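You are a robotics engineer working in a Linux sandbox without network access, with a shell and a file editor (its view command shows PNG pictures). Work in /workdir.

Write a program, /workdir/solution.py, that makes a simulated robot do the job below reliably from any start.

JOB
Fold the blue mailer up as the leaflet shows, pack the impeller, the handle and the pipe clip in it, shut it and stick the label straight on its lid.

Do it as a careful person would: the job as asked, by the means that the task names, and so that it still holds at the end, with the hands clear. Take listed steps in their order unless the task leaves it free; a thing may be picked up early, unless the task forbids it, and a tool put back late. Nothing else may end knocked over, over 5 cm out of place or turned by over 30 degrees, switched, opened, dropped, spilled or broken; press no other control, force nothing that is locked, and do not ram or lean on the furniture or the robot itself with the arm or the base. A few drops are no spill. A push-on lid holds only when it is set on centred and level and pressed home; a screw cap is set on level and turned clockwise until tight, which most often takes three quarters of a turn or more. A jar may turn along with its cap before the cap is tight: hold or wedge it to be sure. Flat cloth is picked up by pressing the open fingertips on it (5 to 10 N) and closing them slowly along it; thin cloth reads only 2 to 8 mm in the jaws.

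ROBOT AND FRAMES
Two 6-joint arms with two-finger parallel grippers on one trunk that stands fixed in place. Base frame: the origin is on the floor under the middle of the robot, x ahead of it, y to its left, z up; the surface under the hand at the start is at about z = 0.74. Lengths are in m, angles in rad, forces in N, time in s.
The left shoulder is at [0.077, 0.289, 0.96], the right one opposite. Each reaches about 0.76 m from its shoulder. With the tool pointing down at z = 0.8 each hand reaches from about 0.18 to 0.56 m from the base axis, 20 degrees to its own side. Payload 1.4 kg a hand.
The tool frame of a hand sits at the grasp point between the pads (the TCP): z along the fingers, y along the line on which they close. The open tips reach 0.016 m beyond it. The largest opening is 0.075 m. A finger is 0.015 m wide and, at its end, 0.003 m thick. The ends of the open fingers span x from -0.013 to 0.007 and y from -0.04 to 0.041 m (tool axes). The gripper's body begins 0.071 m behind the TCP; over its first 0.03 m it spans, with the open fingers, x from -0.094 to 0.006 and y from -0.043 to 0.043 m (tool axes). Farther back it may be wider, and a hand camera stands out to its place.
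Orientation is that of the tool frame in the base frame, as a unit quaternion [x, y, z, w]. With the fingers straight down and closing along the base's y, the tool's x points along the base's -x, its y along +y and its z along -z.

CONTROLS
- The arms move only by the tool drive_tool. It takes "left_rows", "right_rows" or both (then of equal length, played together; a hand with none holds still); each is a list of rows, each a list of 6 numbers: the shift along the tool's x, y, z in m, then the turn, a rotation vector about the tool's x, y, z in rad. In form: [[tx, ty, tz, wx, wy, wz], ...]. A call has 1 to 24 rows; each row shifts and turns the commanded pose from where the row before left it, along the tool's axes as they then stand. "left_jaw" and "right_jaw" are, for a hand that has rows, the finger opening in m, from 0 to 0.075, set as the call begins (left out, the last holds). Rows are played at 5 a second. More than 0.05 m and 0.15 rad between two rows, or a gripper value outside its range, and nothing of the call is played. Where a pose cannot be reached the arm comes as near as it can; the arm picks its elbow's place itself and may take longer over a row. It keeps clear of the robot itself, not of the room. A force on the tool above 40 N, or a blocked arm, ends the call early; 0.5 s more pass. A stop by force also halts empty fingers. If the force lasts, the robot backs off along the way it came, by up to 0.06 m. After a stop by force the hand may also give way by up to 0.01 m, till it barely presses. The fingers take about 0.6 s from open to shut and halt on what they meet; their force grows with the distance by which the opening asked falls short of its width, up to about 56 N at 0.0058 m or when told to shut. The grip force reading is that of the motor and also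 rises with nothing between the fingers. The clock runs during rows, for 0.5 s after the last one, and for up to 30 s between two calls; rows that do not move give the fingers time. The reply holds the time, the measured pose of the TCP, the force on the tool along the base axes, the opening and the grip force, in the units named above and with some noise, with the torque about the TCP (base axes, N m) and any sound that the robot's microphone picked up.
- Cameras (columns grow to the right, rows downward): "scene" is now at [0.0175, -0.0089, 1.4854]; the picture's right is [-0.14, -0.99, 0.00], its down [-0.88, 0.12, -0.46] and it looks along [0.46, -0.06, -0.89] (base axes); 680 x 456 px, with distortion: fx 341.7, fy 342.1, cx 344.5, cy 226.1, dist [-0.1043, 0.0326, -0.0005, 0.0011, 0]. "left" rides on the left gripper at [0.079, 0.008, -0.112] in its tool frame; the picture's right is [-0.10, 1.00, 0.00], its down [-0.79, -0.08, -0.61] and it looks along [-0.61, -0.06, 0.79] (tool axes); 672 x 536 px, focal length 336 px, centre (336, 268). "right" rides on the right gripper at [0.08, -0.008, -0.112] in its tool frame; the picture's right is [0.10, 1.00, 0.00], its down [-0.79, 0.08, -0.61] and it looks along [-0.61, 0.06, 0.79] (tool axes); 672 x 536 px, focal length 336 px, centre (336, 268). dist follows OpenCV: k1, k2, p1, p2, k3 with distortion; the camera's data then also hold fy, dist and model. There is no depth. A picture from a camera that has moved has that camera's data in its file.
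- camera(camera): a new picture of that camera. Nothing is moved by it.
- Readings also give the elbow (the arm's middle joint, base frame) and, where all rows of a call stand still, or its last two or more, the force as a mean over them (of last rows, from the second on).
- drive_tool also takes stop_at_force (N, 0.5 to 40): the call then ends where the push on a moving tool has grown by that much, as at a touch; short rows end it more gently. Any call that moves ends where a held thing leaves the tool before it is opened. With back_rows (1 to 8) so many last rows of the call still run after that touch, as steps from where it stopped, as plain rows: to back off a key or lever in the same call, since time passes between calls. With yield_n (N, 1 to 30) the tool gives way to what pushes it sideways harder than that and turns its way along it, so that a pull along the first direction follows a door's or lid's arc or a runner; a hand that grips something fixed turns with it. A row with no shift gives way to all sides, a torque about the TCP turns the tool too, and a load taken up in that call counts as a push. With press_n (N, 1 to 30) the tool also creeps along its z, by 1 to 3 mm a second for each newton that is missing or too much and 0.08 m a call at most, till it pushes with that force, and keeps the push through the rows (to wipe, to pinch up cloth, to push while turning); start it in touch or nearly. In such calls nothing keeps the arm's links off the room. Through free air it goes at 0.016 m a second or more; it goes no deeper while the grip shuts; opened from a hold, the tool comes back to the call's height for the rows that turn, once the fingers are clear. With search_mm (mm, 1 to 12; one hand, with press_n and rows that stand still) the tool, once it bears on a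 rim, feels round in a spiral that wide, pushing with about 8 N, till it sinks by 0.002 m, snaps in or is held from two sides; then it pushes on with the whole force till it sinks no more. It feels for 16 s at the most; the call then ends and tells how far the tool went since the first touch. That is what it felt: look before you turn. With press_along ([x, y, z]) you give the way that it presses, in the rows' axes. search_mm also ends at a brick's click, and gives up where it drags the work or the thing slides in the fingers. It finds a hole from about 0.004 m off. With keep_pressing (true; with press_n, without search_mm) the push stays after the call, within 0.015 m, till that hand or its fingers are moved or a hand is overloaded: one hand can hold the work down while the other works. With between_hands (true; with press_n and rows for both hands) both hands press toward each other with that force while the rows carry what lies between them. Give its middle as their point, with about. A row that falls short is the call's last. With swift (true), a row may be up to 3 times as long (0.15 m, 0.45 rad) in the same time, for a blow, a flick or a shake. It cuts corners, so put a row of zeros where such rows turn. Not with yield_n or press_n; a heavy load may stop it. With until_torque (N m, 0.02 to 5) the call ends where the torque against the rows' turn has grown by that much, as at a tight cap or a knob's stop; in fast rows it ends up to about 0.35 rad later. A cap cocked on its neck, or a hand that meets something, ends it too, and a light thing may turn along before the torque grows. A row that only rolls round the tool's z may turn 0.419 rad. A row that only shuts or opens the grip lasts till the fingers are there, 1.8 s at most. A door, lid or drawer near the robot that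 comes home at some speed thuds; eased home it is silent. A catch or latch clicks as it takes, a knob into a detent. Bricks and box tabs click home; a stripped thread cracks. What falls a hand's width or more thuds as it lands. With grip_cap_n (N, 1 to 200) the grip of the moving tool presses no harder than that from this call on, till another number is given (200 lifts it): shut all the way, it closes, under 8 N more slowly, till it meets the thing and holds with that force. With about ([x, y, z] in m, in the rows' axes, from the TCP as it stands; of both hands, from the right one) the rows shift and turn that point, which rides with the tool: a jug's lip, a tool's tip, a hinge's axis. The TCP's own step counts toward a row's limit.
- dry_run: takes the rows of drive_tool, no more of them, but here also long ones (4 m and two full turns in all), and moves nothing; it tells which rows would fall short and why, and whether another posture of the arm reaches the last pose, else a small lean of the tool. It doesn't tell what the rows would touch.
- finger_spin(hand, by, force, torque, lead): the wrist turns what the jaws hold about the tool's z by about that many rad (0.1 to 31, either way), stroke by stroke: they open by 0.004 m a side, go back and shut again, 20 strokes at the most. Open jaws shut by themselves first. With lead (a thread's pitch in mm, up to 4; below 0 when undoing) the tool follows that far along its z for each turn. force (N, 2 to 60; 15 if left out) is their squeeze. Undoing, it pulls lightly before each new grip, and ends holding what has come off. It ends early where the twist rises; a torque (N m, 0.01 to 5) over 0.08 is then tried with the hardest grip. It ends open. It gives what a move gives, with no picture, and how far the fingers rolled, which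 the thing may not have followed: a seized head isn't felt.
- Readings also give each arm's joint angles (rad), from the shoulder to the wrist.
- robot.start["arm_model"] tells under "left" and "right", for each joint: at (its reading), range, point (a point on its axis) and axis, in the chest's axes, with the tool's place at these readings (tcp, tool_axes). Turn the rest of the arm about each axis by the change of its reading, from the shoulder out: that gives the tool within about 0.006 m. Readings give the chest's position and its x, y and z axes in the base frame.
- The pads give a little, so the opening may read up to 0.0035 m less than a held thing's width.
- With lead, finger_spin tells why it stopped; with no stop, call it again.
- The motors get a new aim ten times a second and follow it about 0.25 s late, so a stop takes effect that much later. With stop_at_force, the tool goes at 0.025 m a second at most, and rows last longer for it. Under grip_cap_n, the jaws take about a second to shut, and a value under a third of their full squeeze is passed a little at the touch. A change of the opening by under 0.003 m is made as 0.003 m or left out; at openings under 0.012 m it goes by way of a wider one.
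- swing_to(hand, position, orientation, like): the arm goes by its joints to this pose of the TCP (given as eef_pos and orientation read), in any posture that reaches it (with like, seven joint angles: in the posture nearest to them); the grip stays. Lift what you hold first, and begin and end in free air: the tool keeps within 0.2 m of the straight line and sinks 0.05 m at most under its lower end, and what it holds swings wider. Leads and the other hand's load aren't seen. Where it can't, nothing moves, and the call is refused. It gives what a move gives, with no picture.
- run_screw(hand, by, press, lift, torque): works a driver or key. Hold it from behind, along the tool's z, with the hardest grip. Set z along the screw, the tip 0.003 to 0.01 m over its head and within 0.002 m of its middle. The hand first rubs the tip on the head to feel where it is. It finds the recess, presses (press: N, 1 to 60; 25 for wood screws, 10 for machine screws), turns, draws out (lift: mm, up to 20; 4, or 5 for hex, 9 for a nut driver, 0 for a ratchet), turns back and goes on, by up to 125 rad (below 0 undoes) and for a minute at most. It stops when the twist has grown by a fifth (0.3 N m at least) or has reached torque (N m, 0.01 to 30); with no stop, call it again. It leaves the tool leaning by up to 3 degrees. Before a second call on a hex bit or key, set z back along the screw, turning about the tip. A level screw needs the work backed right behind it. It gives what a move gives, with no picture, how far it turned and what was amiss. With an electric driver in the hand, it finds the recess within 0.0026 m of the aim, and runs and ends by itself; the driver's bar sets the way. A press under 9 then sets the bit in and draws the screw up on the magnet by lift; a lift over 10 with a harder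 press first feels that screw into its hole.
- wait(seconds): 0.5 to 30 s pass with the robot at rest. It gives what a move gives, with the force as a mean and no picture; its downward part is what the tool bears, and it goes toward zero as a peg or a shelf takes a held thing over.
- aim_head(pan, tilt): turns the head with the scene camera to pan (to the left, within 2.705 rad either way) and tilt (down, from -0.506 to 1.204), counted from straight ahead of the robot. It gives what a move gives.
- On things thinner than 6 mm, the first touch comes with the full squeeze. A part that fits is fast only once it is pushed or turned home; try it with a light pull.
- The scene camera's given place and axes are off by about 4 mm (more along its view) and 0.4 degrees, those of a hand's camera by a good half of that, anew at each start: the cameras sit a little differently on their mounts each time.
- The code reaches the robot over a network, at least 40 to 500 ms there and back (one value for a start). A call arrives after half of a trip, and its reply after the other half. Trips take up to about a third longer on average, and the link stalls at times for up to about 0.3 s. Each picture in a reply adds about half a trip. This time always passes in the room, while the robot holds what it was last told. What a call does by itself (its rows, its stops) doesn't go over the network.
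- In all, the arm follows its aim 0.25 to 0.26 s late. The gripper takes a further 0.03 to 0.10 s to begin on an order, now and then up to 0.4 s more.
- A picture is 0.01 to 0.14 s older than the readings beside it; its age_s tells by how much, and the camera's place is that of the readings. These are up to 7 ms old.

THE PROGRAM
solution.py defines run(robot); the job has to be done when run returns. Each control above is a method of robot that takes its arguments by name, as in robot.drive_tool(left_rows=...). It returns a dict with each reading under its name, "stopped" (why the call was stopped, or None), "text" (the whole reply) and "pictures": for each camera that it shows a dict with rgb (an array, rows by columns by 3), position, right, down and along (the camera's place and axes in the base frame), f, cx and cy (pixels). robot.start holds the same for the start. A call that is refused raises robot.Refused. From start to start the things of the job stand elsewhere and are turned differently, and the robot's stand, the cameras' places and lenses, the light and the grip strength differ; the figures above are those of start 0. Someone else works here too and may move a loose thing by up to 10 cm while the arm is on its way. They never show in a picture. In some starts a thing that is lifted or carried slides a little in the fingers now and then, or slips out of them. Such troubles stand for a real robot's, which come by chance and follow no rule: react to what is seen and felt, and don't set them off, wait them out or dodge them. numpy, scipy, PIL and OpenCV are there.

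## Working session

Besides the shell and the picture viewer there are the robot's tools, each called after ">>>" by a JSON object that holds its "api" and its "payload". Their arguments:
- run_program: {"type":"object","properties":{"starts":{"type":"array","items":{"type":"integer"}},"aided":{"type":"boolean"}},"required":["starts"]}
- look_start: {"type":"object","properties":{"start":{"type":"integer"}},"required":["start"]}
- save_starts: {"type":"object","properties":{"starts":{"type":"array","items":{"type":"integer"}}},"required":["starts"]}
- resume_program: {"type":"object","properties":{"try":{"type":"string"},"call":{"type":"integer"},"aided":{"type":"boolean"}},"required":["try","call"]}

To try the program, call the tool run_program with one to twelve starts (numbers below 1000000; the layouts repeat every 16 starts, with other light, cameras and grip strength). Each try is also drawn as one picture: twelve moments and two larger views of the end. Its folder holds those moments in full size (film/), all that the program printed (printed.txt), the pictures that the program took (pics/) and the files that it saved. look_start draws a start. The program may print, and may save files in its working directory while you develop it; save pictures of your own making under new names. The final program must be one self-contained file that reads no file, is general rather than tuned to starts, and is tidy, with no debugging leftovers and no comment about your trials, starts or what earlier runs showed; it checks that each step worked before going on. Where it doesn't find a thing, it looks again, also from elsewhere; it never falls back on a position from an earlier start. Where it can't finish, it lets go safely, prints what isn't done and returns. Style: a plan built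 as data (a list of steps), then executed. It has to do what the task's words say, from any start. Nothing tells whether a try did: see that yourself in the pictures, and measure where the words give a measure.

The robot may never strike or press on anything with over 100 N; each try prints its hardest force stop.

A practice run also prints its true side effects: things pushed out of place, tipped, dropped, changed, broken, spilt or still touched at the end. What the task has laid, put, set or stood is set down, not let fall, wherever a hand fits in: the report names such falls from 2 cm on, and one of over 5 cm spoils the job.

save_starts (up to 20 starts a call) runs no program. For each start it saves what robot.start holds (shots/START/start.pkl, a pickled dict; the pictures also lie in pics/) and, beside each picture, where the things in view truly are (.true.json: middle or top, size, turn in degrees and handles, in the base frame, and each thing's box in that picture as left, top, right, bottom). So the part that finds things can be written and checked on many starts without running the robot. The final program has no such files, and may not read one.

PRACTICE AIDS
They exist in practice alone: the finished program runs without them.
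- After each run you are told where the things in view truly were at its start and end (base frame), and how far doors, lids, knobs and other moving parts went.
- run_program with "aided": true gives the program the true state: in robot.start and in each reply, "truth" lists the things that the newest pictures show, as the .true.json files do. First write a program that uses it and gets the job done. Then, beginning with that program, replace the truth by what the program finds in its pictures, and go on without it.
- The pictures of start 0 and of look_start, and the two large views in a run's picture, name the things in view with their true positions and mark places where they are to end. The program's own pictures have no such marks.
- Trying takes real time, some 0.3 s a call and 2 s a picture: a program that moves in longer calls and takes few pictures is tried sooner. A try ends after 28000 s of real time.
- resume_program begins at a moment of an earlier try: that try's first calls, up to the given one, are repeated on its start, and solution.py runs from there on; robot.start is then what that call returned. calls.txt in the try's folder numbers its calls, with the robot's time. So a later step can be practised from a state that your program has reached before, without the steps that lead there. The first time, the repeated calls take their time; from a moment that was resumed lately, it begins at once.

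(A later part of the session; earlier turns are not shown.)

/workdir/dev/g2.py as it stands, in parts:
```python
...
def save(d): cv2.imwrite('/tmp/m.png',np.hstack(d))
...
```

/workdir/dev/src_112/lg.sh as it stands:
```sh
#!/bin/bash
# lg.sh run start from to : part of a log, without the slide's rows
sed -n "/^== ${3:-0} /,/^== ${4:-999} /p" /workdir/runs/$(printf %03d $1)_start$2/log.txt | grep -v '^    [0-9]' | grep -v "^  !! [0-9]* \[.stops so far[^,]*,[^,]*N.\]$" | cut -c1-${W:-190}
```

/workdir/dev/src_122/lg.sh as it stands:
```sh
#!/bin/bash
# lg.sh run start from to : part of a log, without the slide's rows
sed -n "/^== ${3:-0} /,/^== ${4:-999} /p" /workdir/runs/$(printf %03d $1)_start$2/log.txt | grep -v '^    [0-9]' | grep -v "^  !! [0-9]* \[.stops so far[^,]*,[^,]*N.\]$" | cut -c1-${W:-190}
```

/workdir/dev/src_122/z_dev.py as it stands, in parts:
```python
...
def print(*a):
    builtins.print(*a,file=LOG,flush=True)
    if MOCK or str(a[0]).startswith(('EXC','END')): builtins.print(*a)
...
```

View /tmp/m.png

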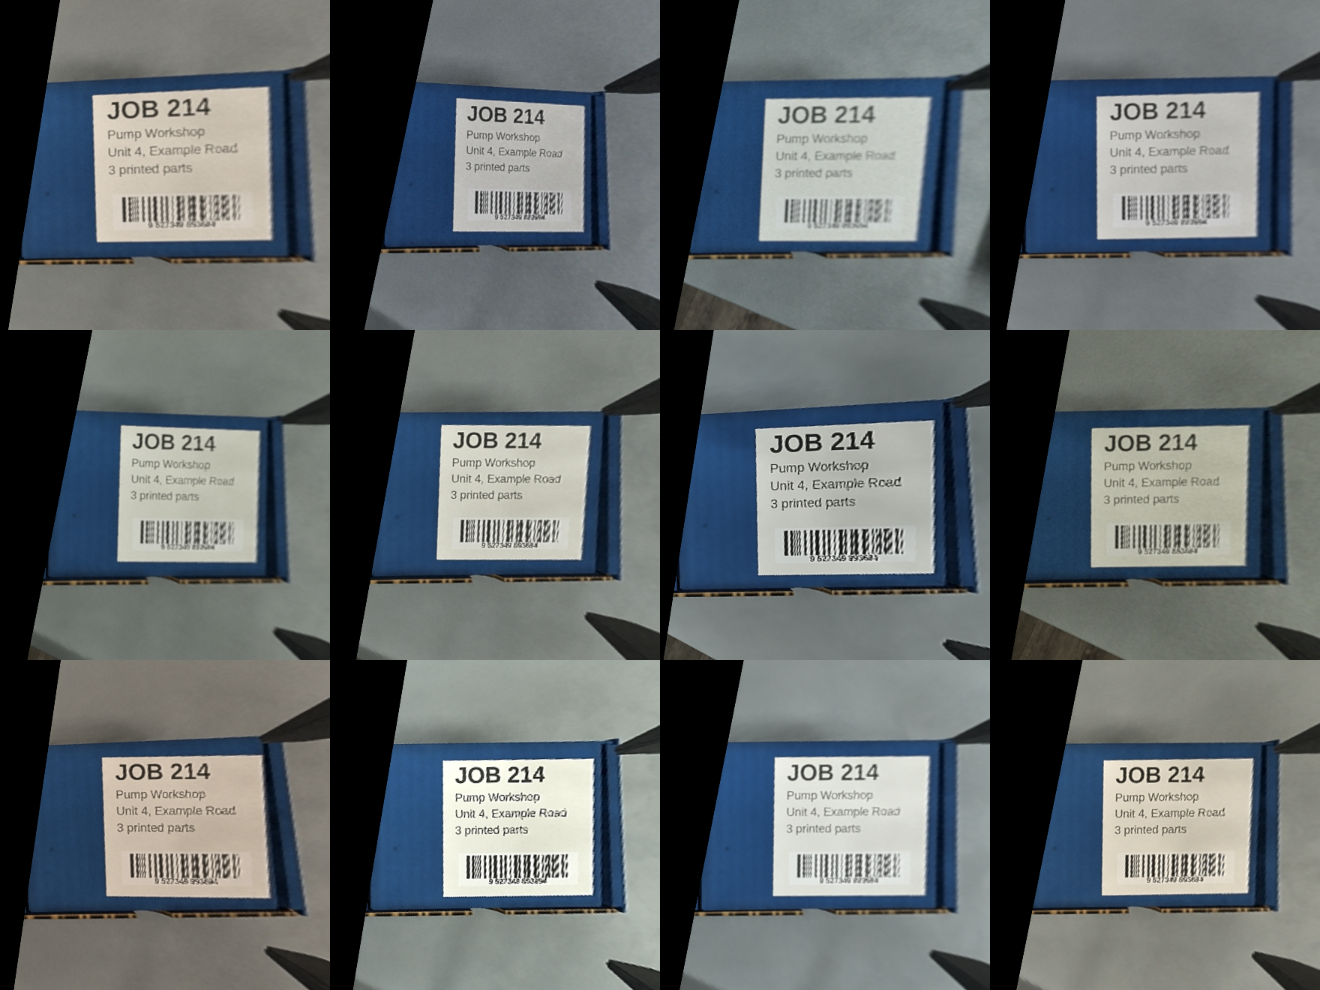

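View /tmp/m2.png

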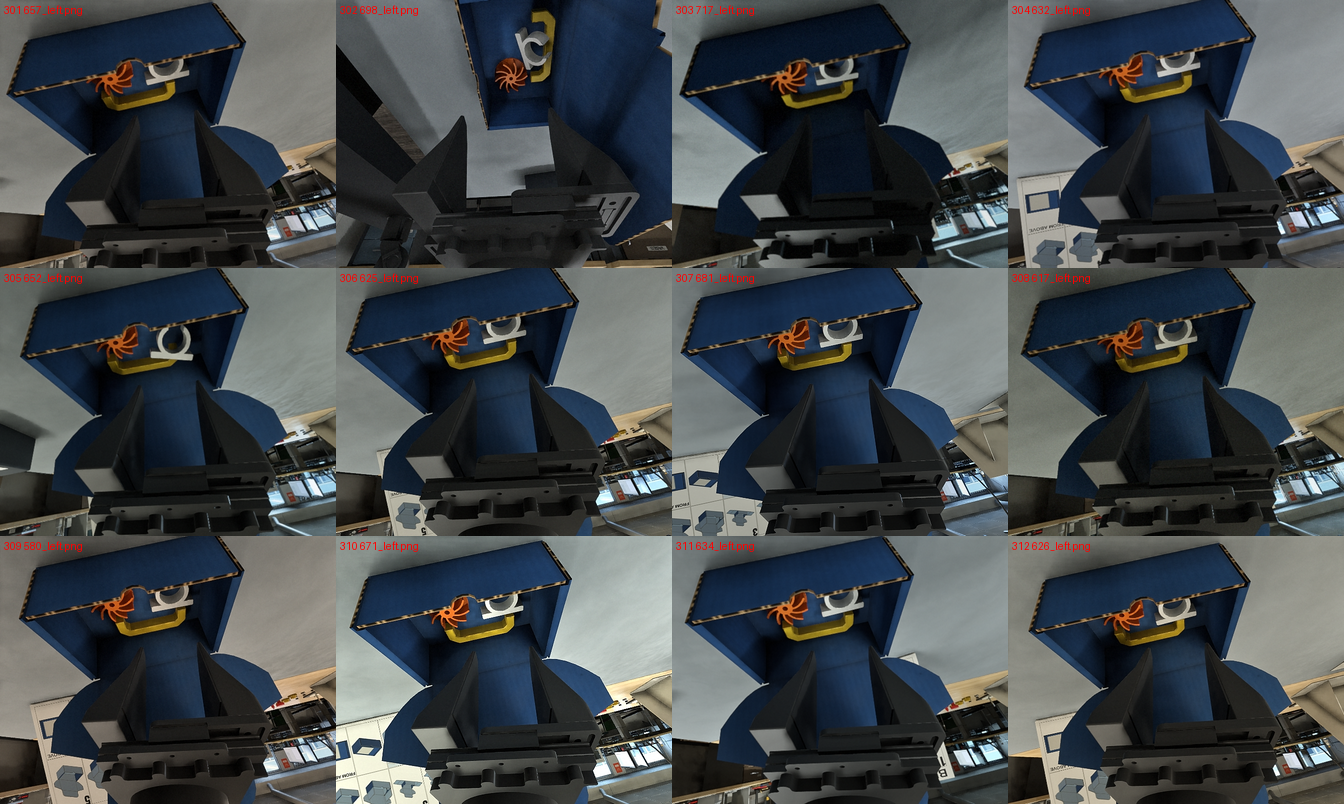

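```bash
cd /workdir/runs/122_start302; ls pics/*.png | sed 's|pics/||' | awk -F_ '$1>=640 && $1<=700' | tr '\n' ' '; echo; sed -n 660,690p calls.txt | tr '\n' ';'; echo; cat /tmp/lp.py | head -20
```

```text
643_left.png 648_left.png 657_left.png 661_left.png 686_scene.png 688_left.png 692_right.png 695_scene.png 698_left.png 
660 1406.9 s camera;661 1409.5 s drive_tool;662 1411.4 s drive_tool;663 1417.0 s drive_tool;664 1422.8 s wait;665 1425.7 s drive_tool;666 1427.3 s drive_tool;667 1429.6 s drive_tool;668 1434.2 s drive_tool;669 1434.4 s camera;670 1434.9 s camera;671 1439.0 s drive_tool;672 1440.2 s drive_tool;673 1440.5 s camera;674 1442.9 s drive_tool;675 1444.0 s drive_tool;676 1446.0 s drive_tool;677 1447.9 s drive_tool;678 1450.1 s drive_tool;679 1452.2 s drive_tool;680 1454.4 s drive_tool;681 1456.4 s drive_tool;682 1458.6 s drive_tool;683 1460.8 s drive_tool;684 1462.7 s drive_tool;685 1464.7 s drive_tool;686 1471.4 s wait;687 1475.0 s drive_tool;688 1480.5 s drive_tool;689 1481.5 s drive_tool;690 1481.8 s camera;
import sys,pickle,os; os.chdir('/tmp'); sys.path.insert(0,"/tmp"); import devsol as S, numpy as np, cv2
run,st=sys.argv[1].split(':'); ims=[]
for n in sys.argv[2:]:
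    c,pic,state,fresh=pickle.load(open(f'/workdir/runs/{int(run):03d}_start{st}/look{int(n):03d}.pkl','rb'))
    im=np.ascontiguousarray(np.asarray(pic['rgb'])[...,::-1]); im=cv2.copyMakeBorder(im,0,536-im.shape[0],0,680-im.shape[1],0); ims.append(im)
while len(ims)%2: ims.append(ims[0]*0)
cv2.imwrite('/tmp/m.png',np.vstack([np.hstack(ims[k:k+2]) for k in range(0,len(ims),2)]))
```

View /workdir/runs/122_start302/film.png

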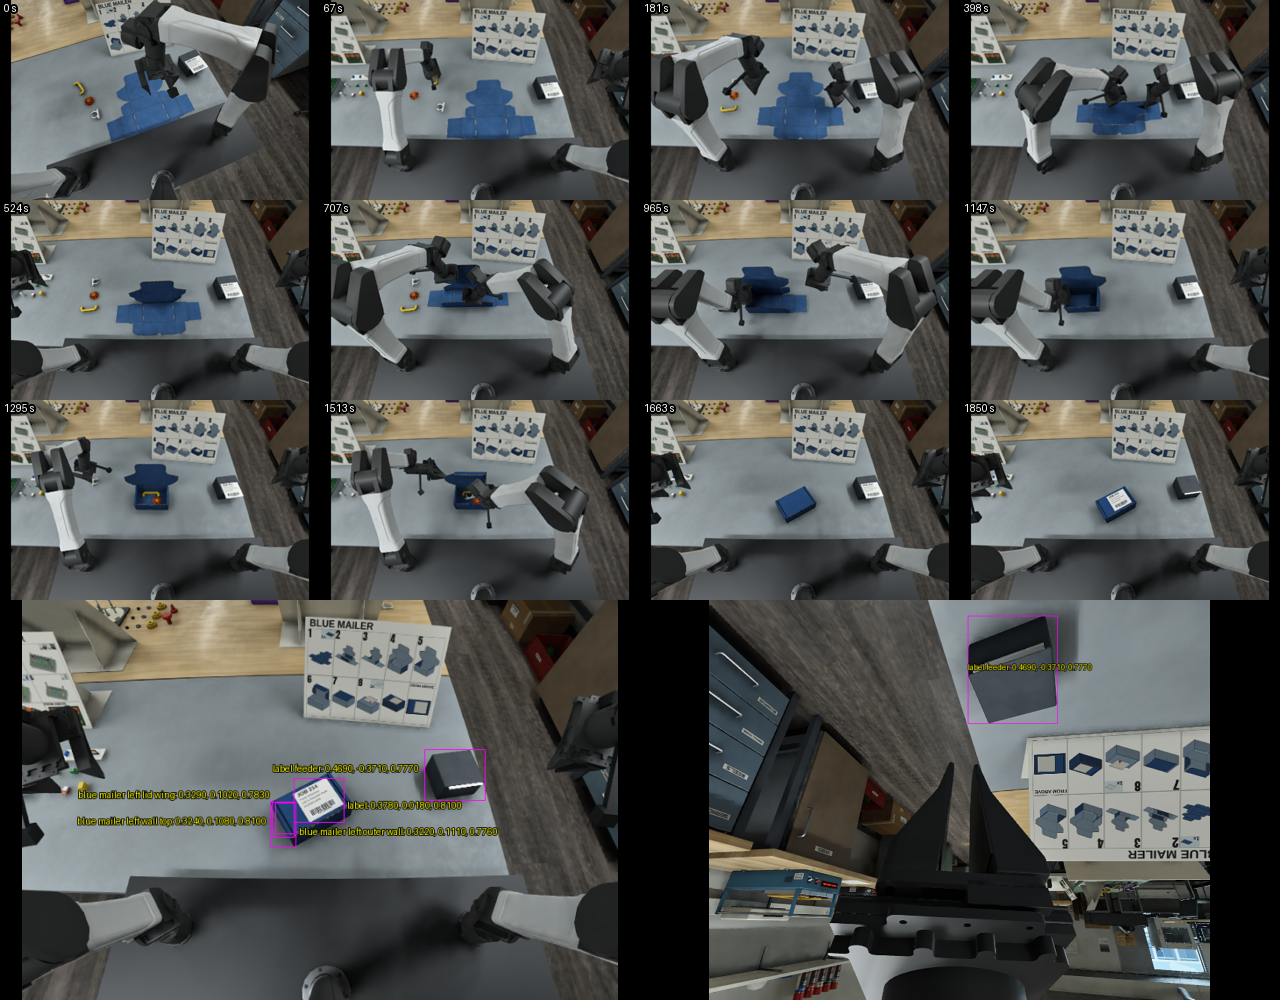

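```bash
cd /workdir/runs; ls 122_start301/pics/*.png | sed 's|.*/||' | awk -F_ '$1>=630 && $1<=660' | tr '\n' ' '; python3 - <<'E'
from PIL import Image,ImageDraw
import glob,re
fs=['122_start302/pics/648_left.png','122_start302/pics/657_left.png','122_start302/pics/661_left.png','122_start302/pics/698_left.png']
a=sorted(glob.glob('122_start301/pics/*_left.png'),key=lambda f:int(re.findall(r'\d+',f)[-1]))
i=a.index('122_start301/pics/657_left.png'); fs+=[a[i-2],a[i-1]]
im=Image.new('RGB',(504*3,402*2))
for k,f in enumerate(fs):
    t=Image.open(f).resize((504,402)); ImageDraw.Draw(t).text((4,4),f,fill='red'); im.paste(t,(504*(k%3),402*(k//3)))
im.save('/tmp/m.png')
E
ls 122_start302/pics/*.png | sed 's|.*/||' | awk -F_ '$1>=600 && $1<=700' | tr '\n' ' '; sed -n 595,650p 122_start302/calls.txt | tr '\n' ';'
```

```text
634_left.png 637_left.png 648_left.png 657_left.png 604_left.png 613_left.png 617_left.png 620_left.png 624_left.png 634_left.png 643_left.png 648_left.png 657_left.png 661_left.png 686_scene.png 688_left.png 692_right.png 695_scene.png 698_left.png 595 1272.8 s drive_tool;596 1278.5 s drive_tool;597 1281.2 s drive_tool;598 1282.4 s drive_tool;599 1282.6 s camera;600 1284.7 s drive_tool;601 1285.8 s drive_tool;602 1286.8 s swing_to;603 1287.9 s drive_tool;604 1289.1 s drive_tool;605 1290.2 s drive_tool;606 1291.4 s drive_tool;607 1292.5 s drive_tool;608 1292.8 s camera;609 1295.3 s drive_tool;610 1296.4 s drive_tool;611 1296.6 s camera;612 1298.5 s drive_tool;613 1299.7 s drive_tool;614 1302.0 s drive_tool;615 1303.2 s drive_tool;616 1306.9 s drive_tool;617 1308.9 s drive_tool;618 1314.6 s drive_tool;619 1315.7 s drive_tool;620 1316.8 s drive_tool;621 1317.9 s drive_tool;622 1320.9 s drive_tool;623 1325.2 s drive_tool;624 1328.1 s drive_tool;625 1329.6 s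 drive_tool;626 1330.8 s drive_tool;627 1333.0 s drive_tool;628 1335.0 s drive_tool;629 1336.7 s drive_tool;630 1339.5 s drive_tool;631 1342.0 s drive_tool;632 1346.2 s drive_tool;633 1347.5 s drive_tool;634 1348.5 s swing_to;635 1349.5 s swing_to;636 1349.7 s camera;637 1355.4 s drive_tool;638 1355.7 s camera;639 1361.1 s drive_tool;640 1366.7 s drive_tool;641 1367.8 s drive_tool;642 1368.1 s camera;643 1373.9 s drive_tool;644 1375.0 s drive_tool;645 1375.2 s camera;646 1381.8 s drive_tool;647 1383.3 s drive_tool;648 1383.5 s camera;649 1389.0 s drive_tool;650 1390.2 s drive_tool;
```

View /tmp/m.png

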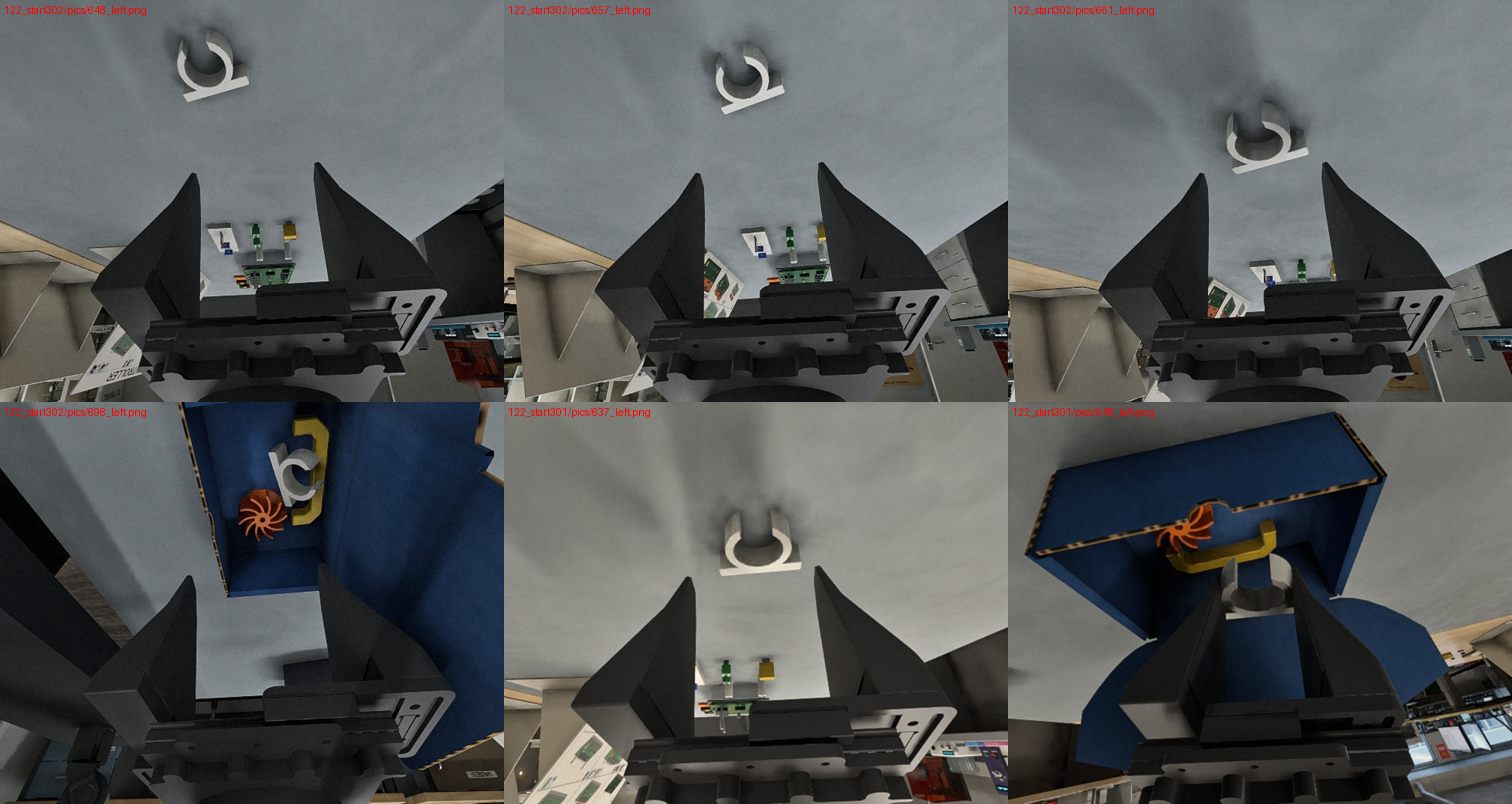

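```bash
cd /workdir/runs; ls -d 1[0-2]*_start* | wc -l; grep -l "packing" 1*/printed.txt | wc -l; grep -H -E "left the tool" */printed.txt | cut -c1-170 | tail -40; echo; grep -l "== .* pack " */log.txt | wc -l; ./../src/lg.sh 2>&1 | head -2; cd /workdir/src; grep -n "rig.show" g_parts.py
```

```text
136
2
048_start11/printed.txt:  !! 226 stopped in row 4 (left hand): the held thing left the tool; the commanded pose is now the measured one ['stopped in row 4 (left hand): th
048_start11/printed.txt:EXC Trouble('the move was cut short: stopped in row 4 (left hand): the held thing left the tool; the commanded pose is now the measured one') [('r
049_start11/printed.txt:  !! 239 stopped in row 5 (left hand): the held thing left the tool; the commanded pose is now the measured one ['stopped in row 5 (left hand): th
053_start11/printed.txt:  !! 223 stopped in row 3 (right hand): the held thing left the tool; the commanded pose is now the measured one ['stopped in row 3 (right hand): 
054_start11/printed.txt:  !! 219 stopped in row 6 (right hand): the held thing left the tool; the commanded pose is now the measured one ['stopped in row 6 (right hand): 
057_start11/printed.txt:  !! 219 stopped in row 6 (right hand): the held thing left the tool; the commanded pose is now the measured one ['stopped in row 6 (right hand): 
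062_start11/printed.txt:  !! 223 stopped in row 3 (left hand): the held thing left the tool; the commanded pose is now the measured one ['stopped in row 3 (left hand): th
062_start11/printed.txt:  !! 224 stopped in row 5 (left hand): the held thing left the tool; the commanded pose is now the measured one ['stopped in row 5 (left hand): th
067_start11/printed.txt:  !! 144 stopped in row 3 (right hand): the held thing left the tool; the commanded pose is now the measured one ['stopped in row 3 (right hand): 
067_start11/printed.txt:EXC Slipped('the move was cut short: stopped in row 3 (right hand): the held thing left the tool; the commanded pose is now the measured one') [('
068_start11/printed.txt:  !! 144 stopped in row 2 (right hand): the held thing left the tool; the commanded pose is now the measured one ['stopped in row 2 (right hand): 
069_start11/printed.txt:  !! 133 ['stopped in row 2 (right hand): the held thing left the tool; the commanded pose is now t
070_start11/printed.txt:  !! 227 ['stopped in row 3 (left hand): the held thing left the tool; the commanded pose is now th
072_start11/printed.txt:  !! 140 ['stopped in row 2 (right hand): the held thing left the tool; the commanded pose is now t
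074_start11/printed.txt:  !! 343 ['stopped in row 2 (right hand): the held thing left the tool; the commanded pose is now t
078_start11/printed.txt:  !! 492 ['stopped in row 2 (left hand): the held thing left the tool; the commanded pose is now the measured one']
094_start2/printed.txt:EXC 3 @58 the move was cut short: stopped in row 6 (left hand): the held thing left the tool; the commanded pose is now  ['clear_away', 'shelve', '
111_start163/printed.txt:EXC 55 @797 the move was cut short: stopped in row 12 (right hand): the held thing left the tool; the commanded pose is no ['lay_label', 'travel'
111_start164/printed.txt:EXC 38 @497 the move was cut short: stopped in row 7 (left hand): the held thing left the tool; the commanded pose is now  ['pack', 'move', 'play
119_start229/printed.txt:EXC 3 @66 the move was cut short: stopped in row 5 (left hand): the held thing left the tool; the commanded pose is now  ['clear_away', 'shelve',
120_start236/printed.txt:EXC 39 @556 the move was cut short: stopped in row 6 (left hand): the held thing left the tool; the commanded pose is now  ['pack', 'shelve', 'mo
122_start302/printed.txt:Trouble in packing the pipe clip: the move was cut short: stopped in row 1 (left hand): the held thing left the tool; the commanded pose is now t

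85
sed: can't read /workdir/runs/000_start/log.txt: No such file or directory
116:        rig.show(f"  seen {part.score:.2f} {(part.pose-before)[:2,3]*1e3} {off_by(part.pose, before)[1]:.0f} {rig.part(part)}")
121:            rig.show(f"  near {part.score:.2f} {(part.pose-before)[:2,3]*1e3} {off_by(part.pose, before)[1]:.0f} {rig.part(part)}")
129:    rig.call("camera", camera="left"); rig.show(f"  gripped {(arm.tip-start)[:3,3]*1e3} j{arm.jaw*1e3:.1f}/{arm.squeeze:.0f} {rig.part(part)}")
140:    rig.call("camera", camera="left"); rig.show(f"  down {(arm.tip-end)[:3,3]*1e3} j{arm.jaw*1e3:.1f}/{arm.squeeze:.0f} {rig.part(rig.last)}")
177:    rig.show(f"  shelved {part.score:.2f} {rig.part(part)}")
218:    rig.show(f"  over {rig.part(part)}", "left")
227:    rig.show(f"  packed {found} {part.score:.2f} {rig.part(part)}")
```

```bash
cd /workdir/runs; for d in 094_start2 111_start164 119_start229; do f=$d/log.txt; [ -f $f ] || f=$d/printed.txt; n=$(grep -n -E "^EXC.*left the tool|^EXC (3|38) @" $f | head -1 | cut -d: -f1); echo "--- $d"; sed -n "$((n-6)),$((n+1))p" $f | cut -c1-230; done; echo; grep -h "gripped" 1[01]*/log.txt 12[01]*/log.txt | wc -l; grep -h "gripped" 1[01]*/log.txt 12[01]*/log.txt | head -12 | cut -c1-200
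```

```text
--- 094_start2
  down [-1.7  0.8  2.7] j10.3/27 T[546. 414. 748.] y101 t1  #44 
  shelved 0.94 T[551. 415. 748.] y102 t0 e[-3.1 -1.1] #47 
== 3 clear_away pipe clip @47 t=94
  seen 0.97 [ 3.3 -2.7] 0 T[468. 338. 748.] y-101 t0 e[ 1.1 -0.4] #50 
  gripped [0.  0.2 0.7] j38.9/20 T[468. 338. 748.] y-102 t0  #56 
  !! 57 ['stopped in row 6 (left hand): the held thing left the tool; the commanded pose is now the measured one']
EXC 3 @58 the move was cut short: stopped in row 6 (left hand): the held thing left the tool; the commanded pose is now  ['clear_away', 'shelve', 'move']
Trouble in putting the pipe clip aside: the move was cut short: stopped in row 6 (left hand): the held thing left the tool; the commanded pose is now the measured one.
--- 111_start164
== 38 pack impeller @480 t=1013
  seen 0.95 [ 3. -7.] 0 T[442. 404. 748.] y-104 t0 e[ 2.5 -0.5] #483 
  near 0.92 [-2. -2.] 0 T[442. 404. 748.] y-104 t0 e[ 0.5 -2.5] #486 
  gripped [-1.8  0.8  1. ] j51.5/19 T[442. 405. 748.] y-104 t0  #491 
  over T[-10. -10.  99.] y-106 t12  #495 l:[-17.3  -9.9  93.7] F[ 0  0 -1] j51.5/20 
  !! 496 ['stopped in row 7 (left hand): the held thing left the tool; the commanded pose is now the measured one']
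EXC 38 @497 the move was cut short: stopped in row 7 (left hand): the held thing left the tool; the commanded pose is now  ['pack', 'move', 'play']
Trouble in packing the impeller: the move was cut short: stopped in row 7 (left hand): the held thing left the tool; the commanded pose is now the measured one.
--- 119_start229
== 3 clear_away pipe clip @49 t=78
  seen 0.95 [ 4.8 -3.2] 7 T[514. 286. 748.] y140 t0 e[ 8.1 -2.4] #53 
  near 0.91 [-1.7  4.3] 2 T[514. 286. 748.] y140 t0 e[6.4 1.9] #56 
  !! 61 ['stopped in row 1 (left hand): the held thing left the tool; the commanded pose is now the measured one']
  gripped [7.3 0.5 3.2] j39.2/19 T[525. 288. 748.] y154 t0  #63 
  !! 65 ['stopped in row 5 (left hand): the held thing left the tool; the commanded pose is now the measured one']
EXC 3 @66 the move was cut short: stopped in row 5 (left hand): the held thing left the tool; the commanded pose is now  ['clear_away', 'shelve', 'move']
Trouble in putting the pipe clip aside: the move was cut short: stopped in row 5 (left hand): the held thing left the tool; the commanded pose is now the measured one.

524
  gripped [-1.   4.6  1. ] j51.6/17 T[428. 327. 748.] y45 t0  #20 
  gripped [4.  7.4 1.3] j10.4/26 T[541. 291. 748.] y-18 t2  #40 
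  gripped [-2.2  8.2  0.9] j38.8/17 T[351. 238. 748.] y-80 t0  #60 
  gripped [ 0.4 -0.7  2.6] j51.6/17 T[444. 409. 748.] y-34 t0  #638 
  gripped [-4.4 -2.3  0.3] j10.4/22 T[344. 404. 748.] y100 t0  #663 
  gripped [-1.2 -0.8  0.5] j39.2/18 T[534. 411. 748.] y-166 t0  #693 
wall gripped #715 l:[-24.1  84.5  48.7] F[-1 -1  4] j8.8/37 box(421,47,-4) e(5,5,1) 
wall gripped #792 r:[-26.3 -84.9  48.7] F[1 2 0] j9.2/19 box(418,49,-3) e(12,10,2) 
  gripped [ 5.  -5.2  3.6] j51.8/22 T[330. 126. 748.] y137 t0  #20 
  gripped [ 6.5 -6.3  5.4] j10.4/25 T[584.  77. 748.] y35 t0  #43 
  gripped [ 3.6 -0.7  2.2] j53.5/18 T[467. 235. 748.] y152 t0  #63 
  gripped [-1.2 -0.4  0.6] j51.2/22 T[439. 408. 748.] y26 t0  #526 
```

```bash
cd /workdir/runs; ls 122_start312/film | tr '\n' ' '; python3 - <<'E'
from PIL import Image,ImageDraw
import glob,re,numpy as np
im=Image.new('RGB',(4*360,3*330))
for k,s in enumerate(range(301,313)):
    f=Image.open(f'122_start{s}/film.png').convert('RGB')
    t=f.crop((1060,440,1220,560)).resize((360,270),Image.LANCZOS); ImageDraw.Draw(t).text((4,4),str(s),fill='red'); im.paste(t,(360*(k%4),270*(k//4)))
im.crop((0,0,1440,810)).save('/tmp/m.png')
E
cd /workdir; for d in runs/122_*; do cmp -s solution.py $d/solution.py || echo differs $d; done; echo checked; python3 -c "
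import math
print('302 box heading', round(math.degrees(math.atan2(0.018-0.108,0.378-0.324)),1), 'label -60')"
```

```text
00_0s.png 01_72s.png 02_194s.png 03_412s.png 04_588s.png 05_800s.png 06_1067s.png 07_1263s.png 08_1447s.png 09_1597s.png 10_1779s.png 11_1875s.png checked
302 box heading -59.0 label -60
```

View /tmp/m.png

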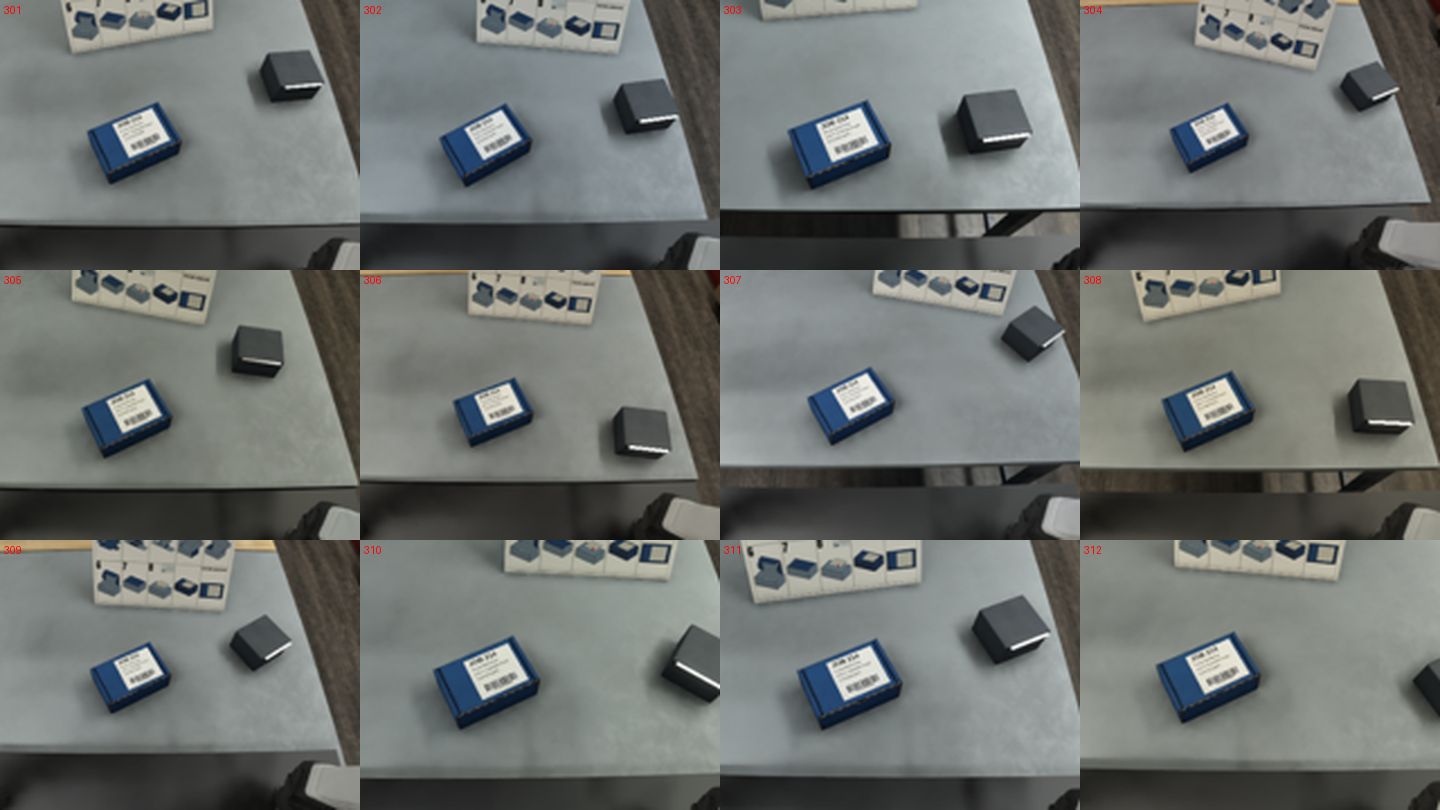

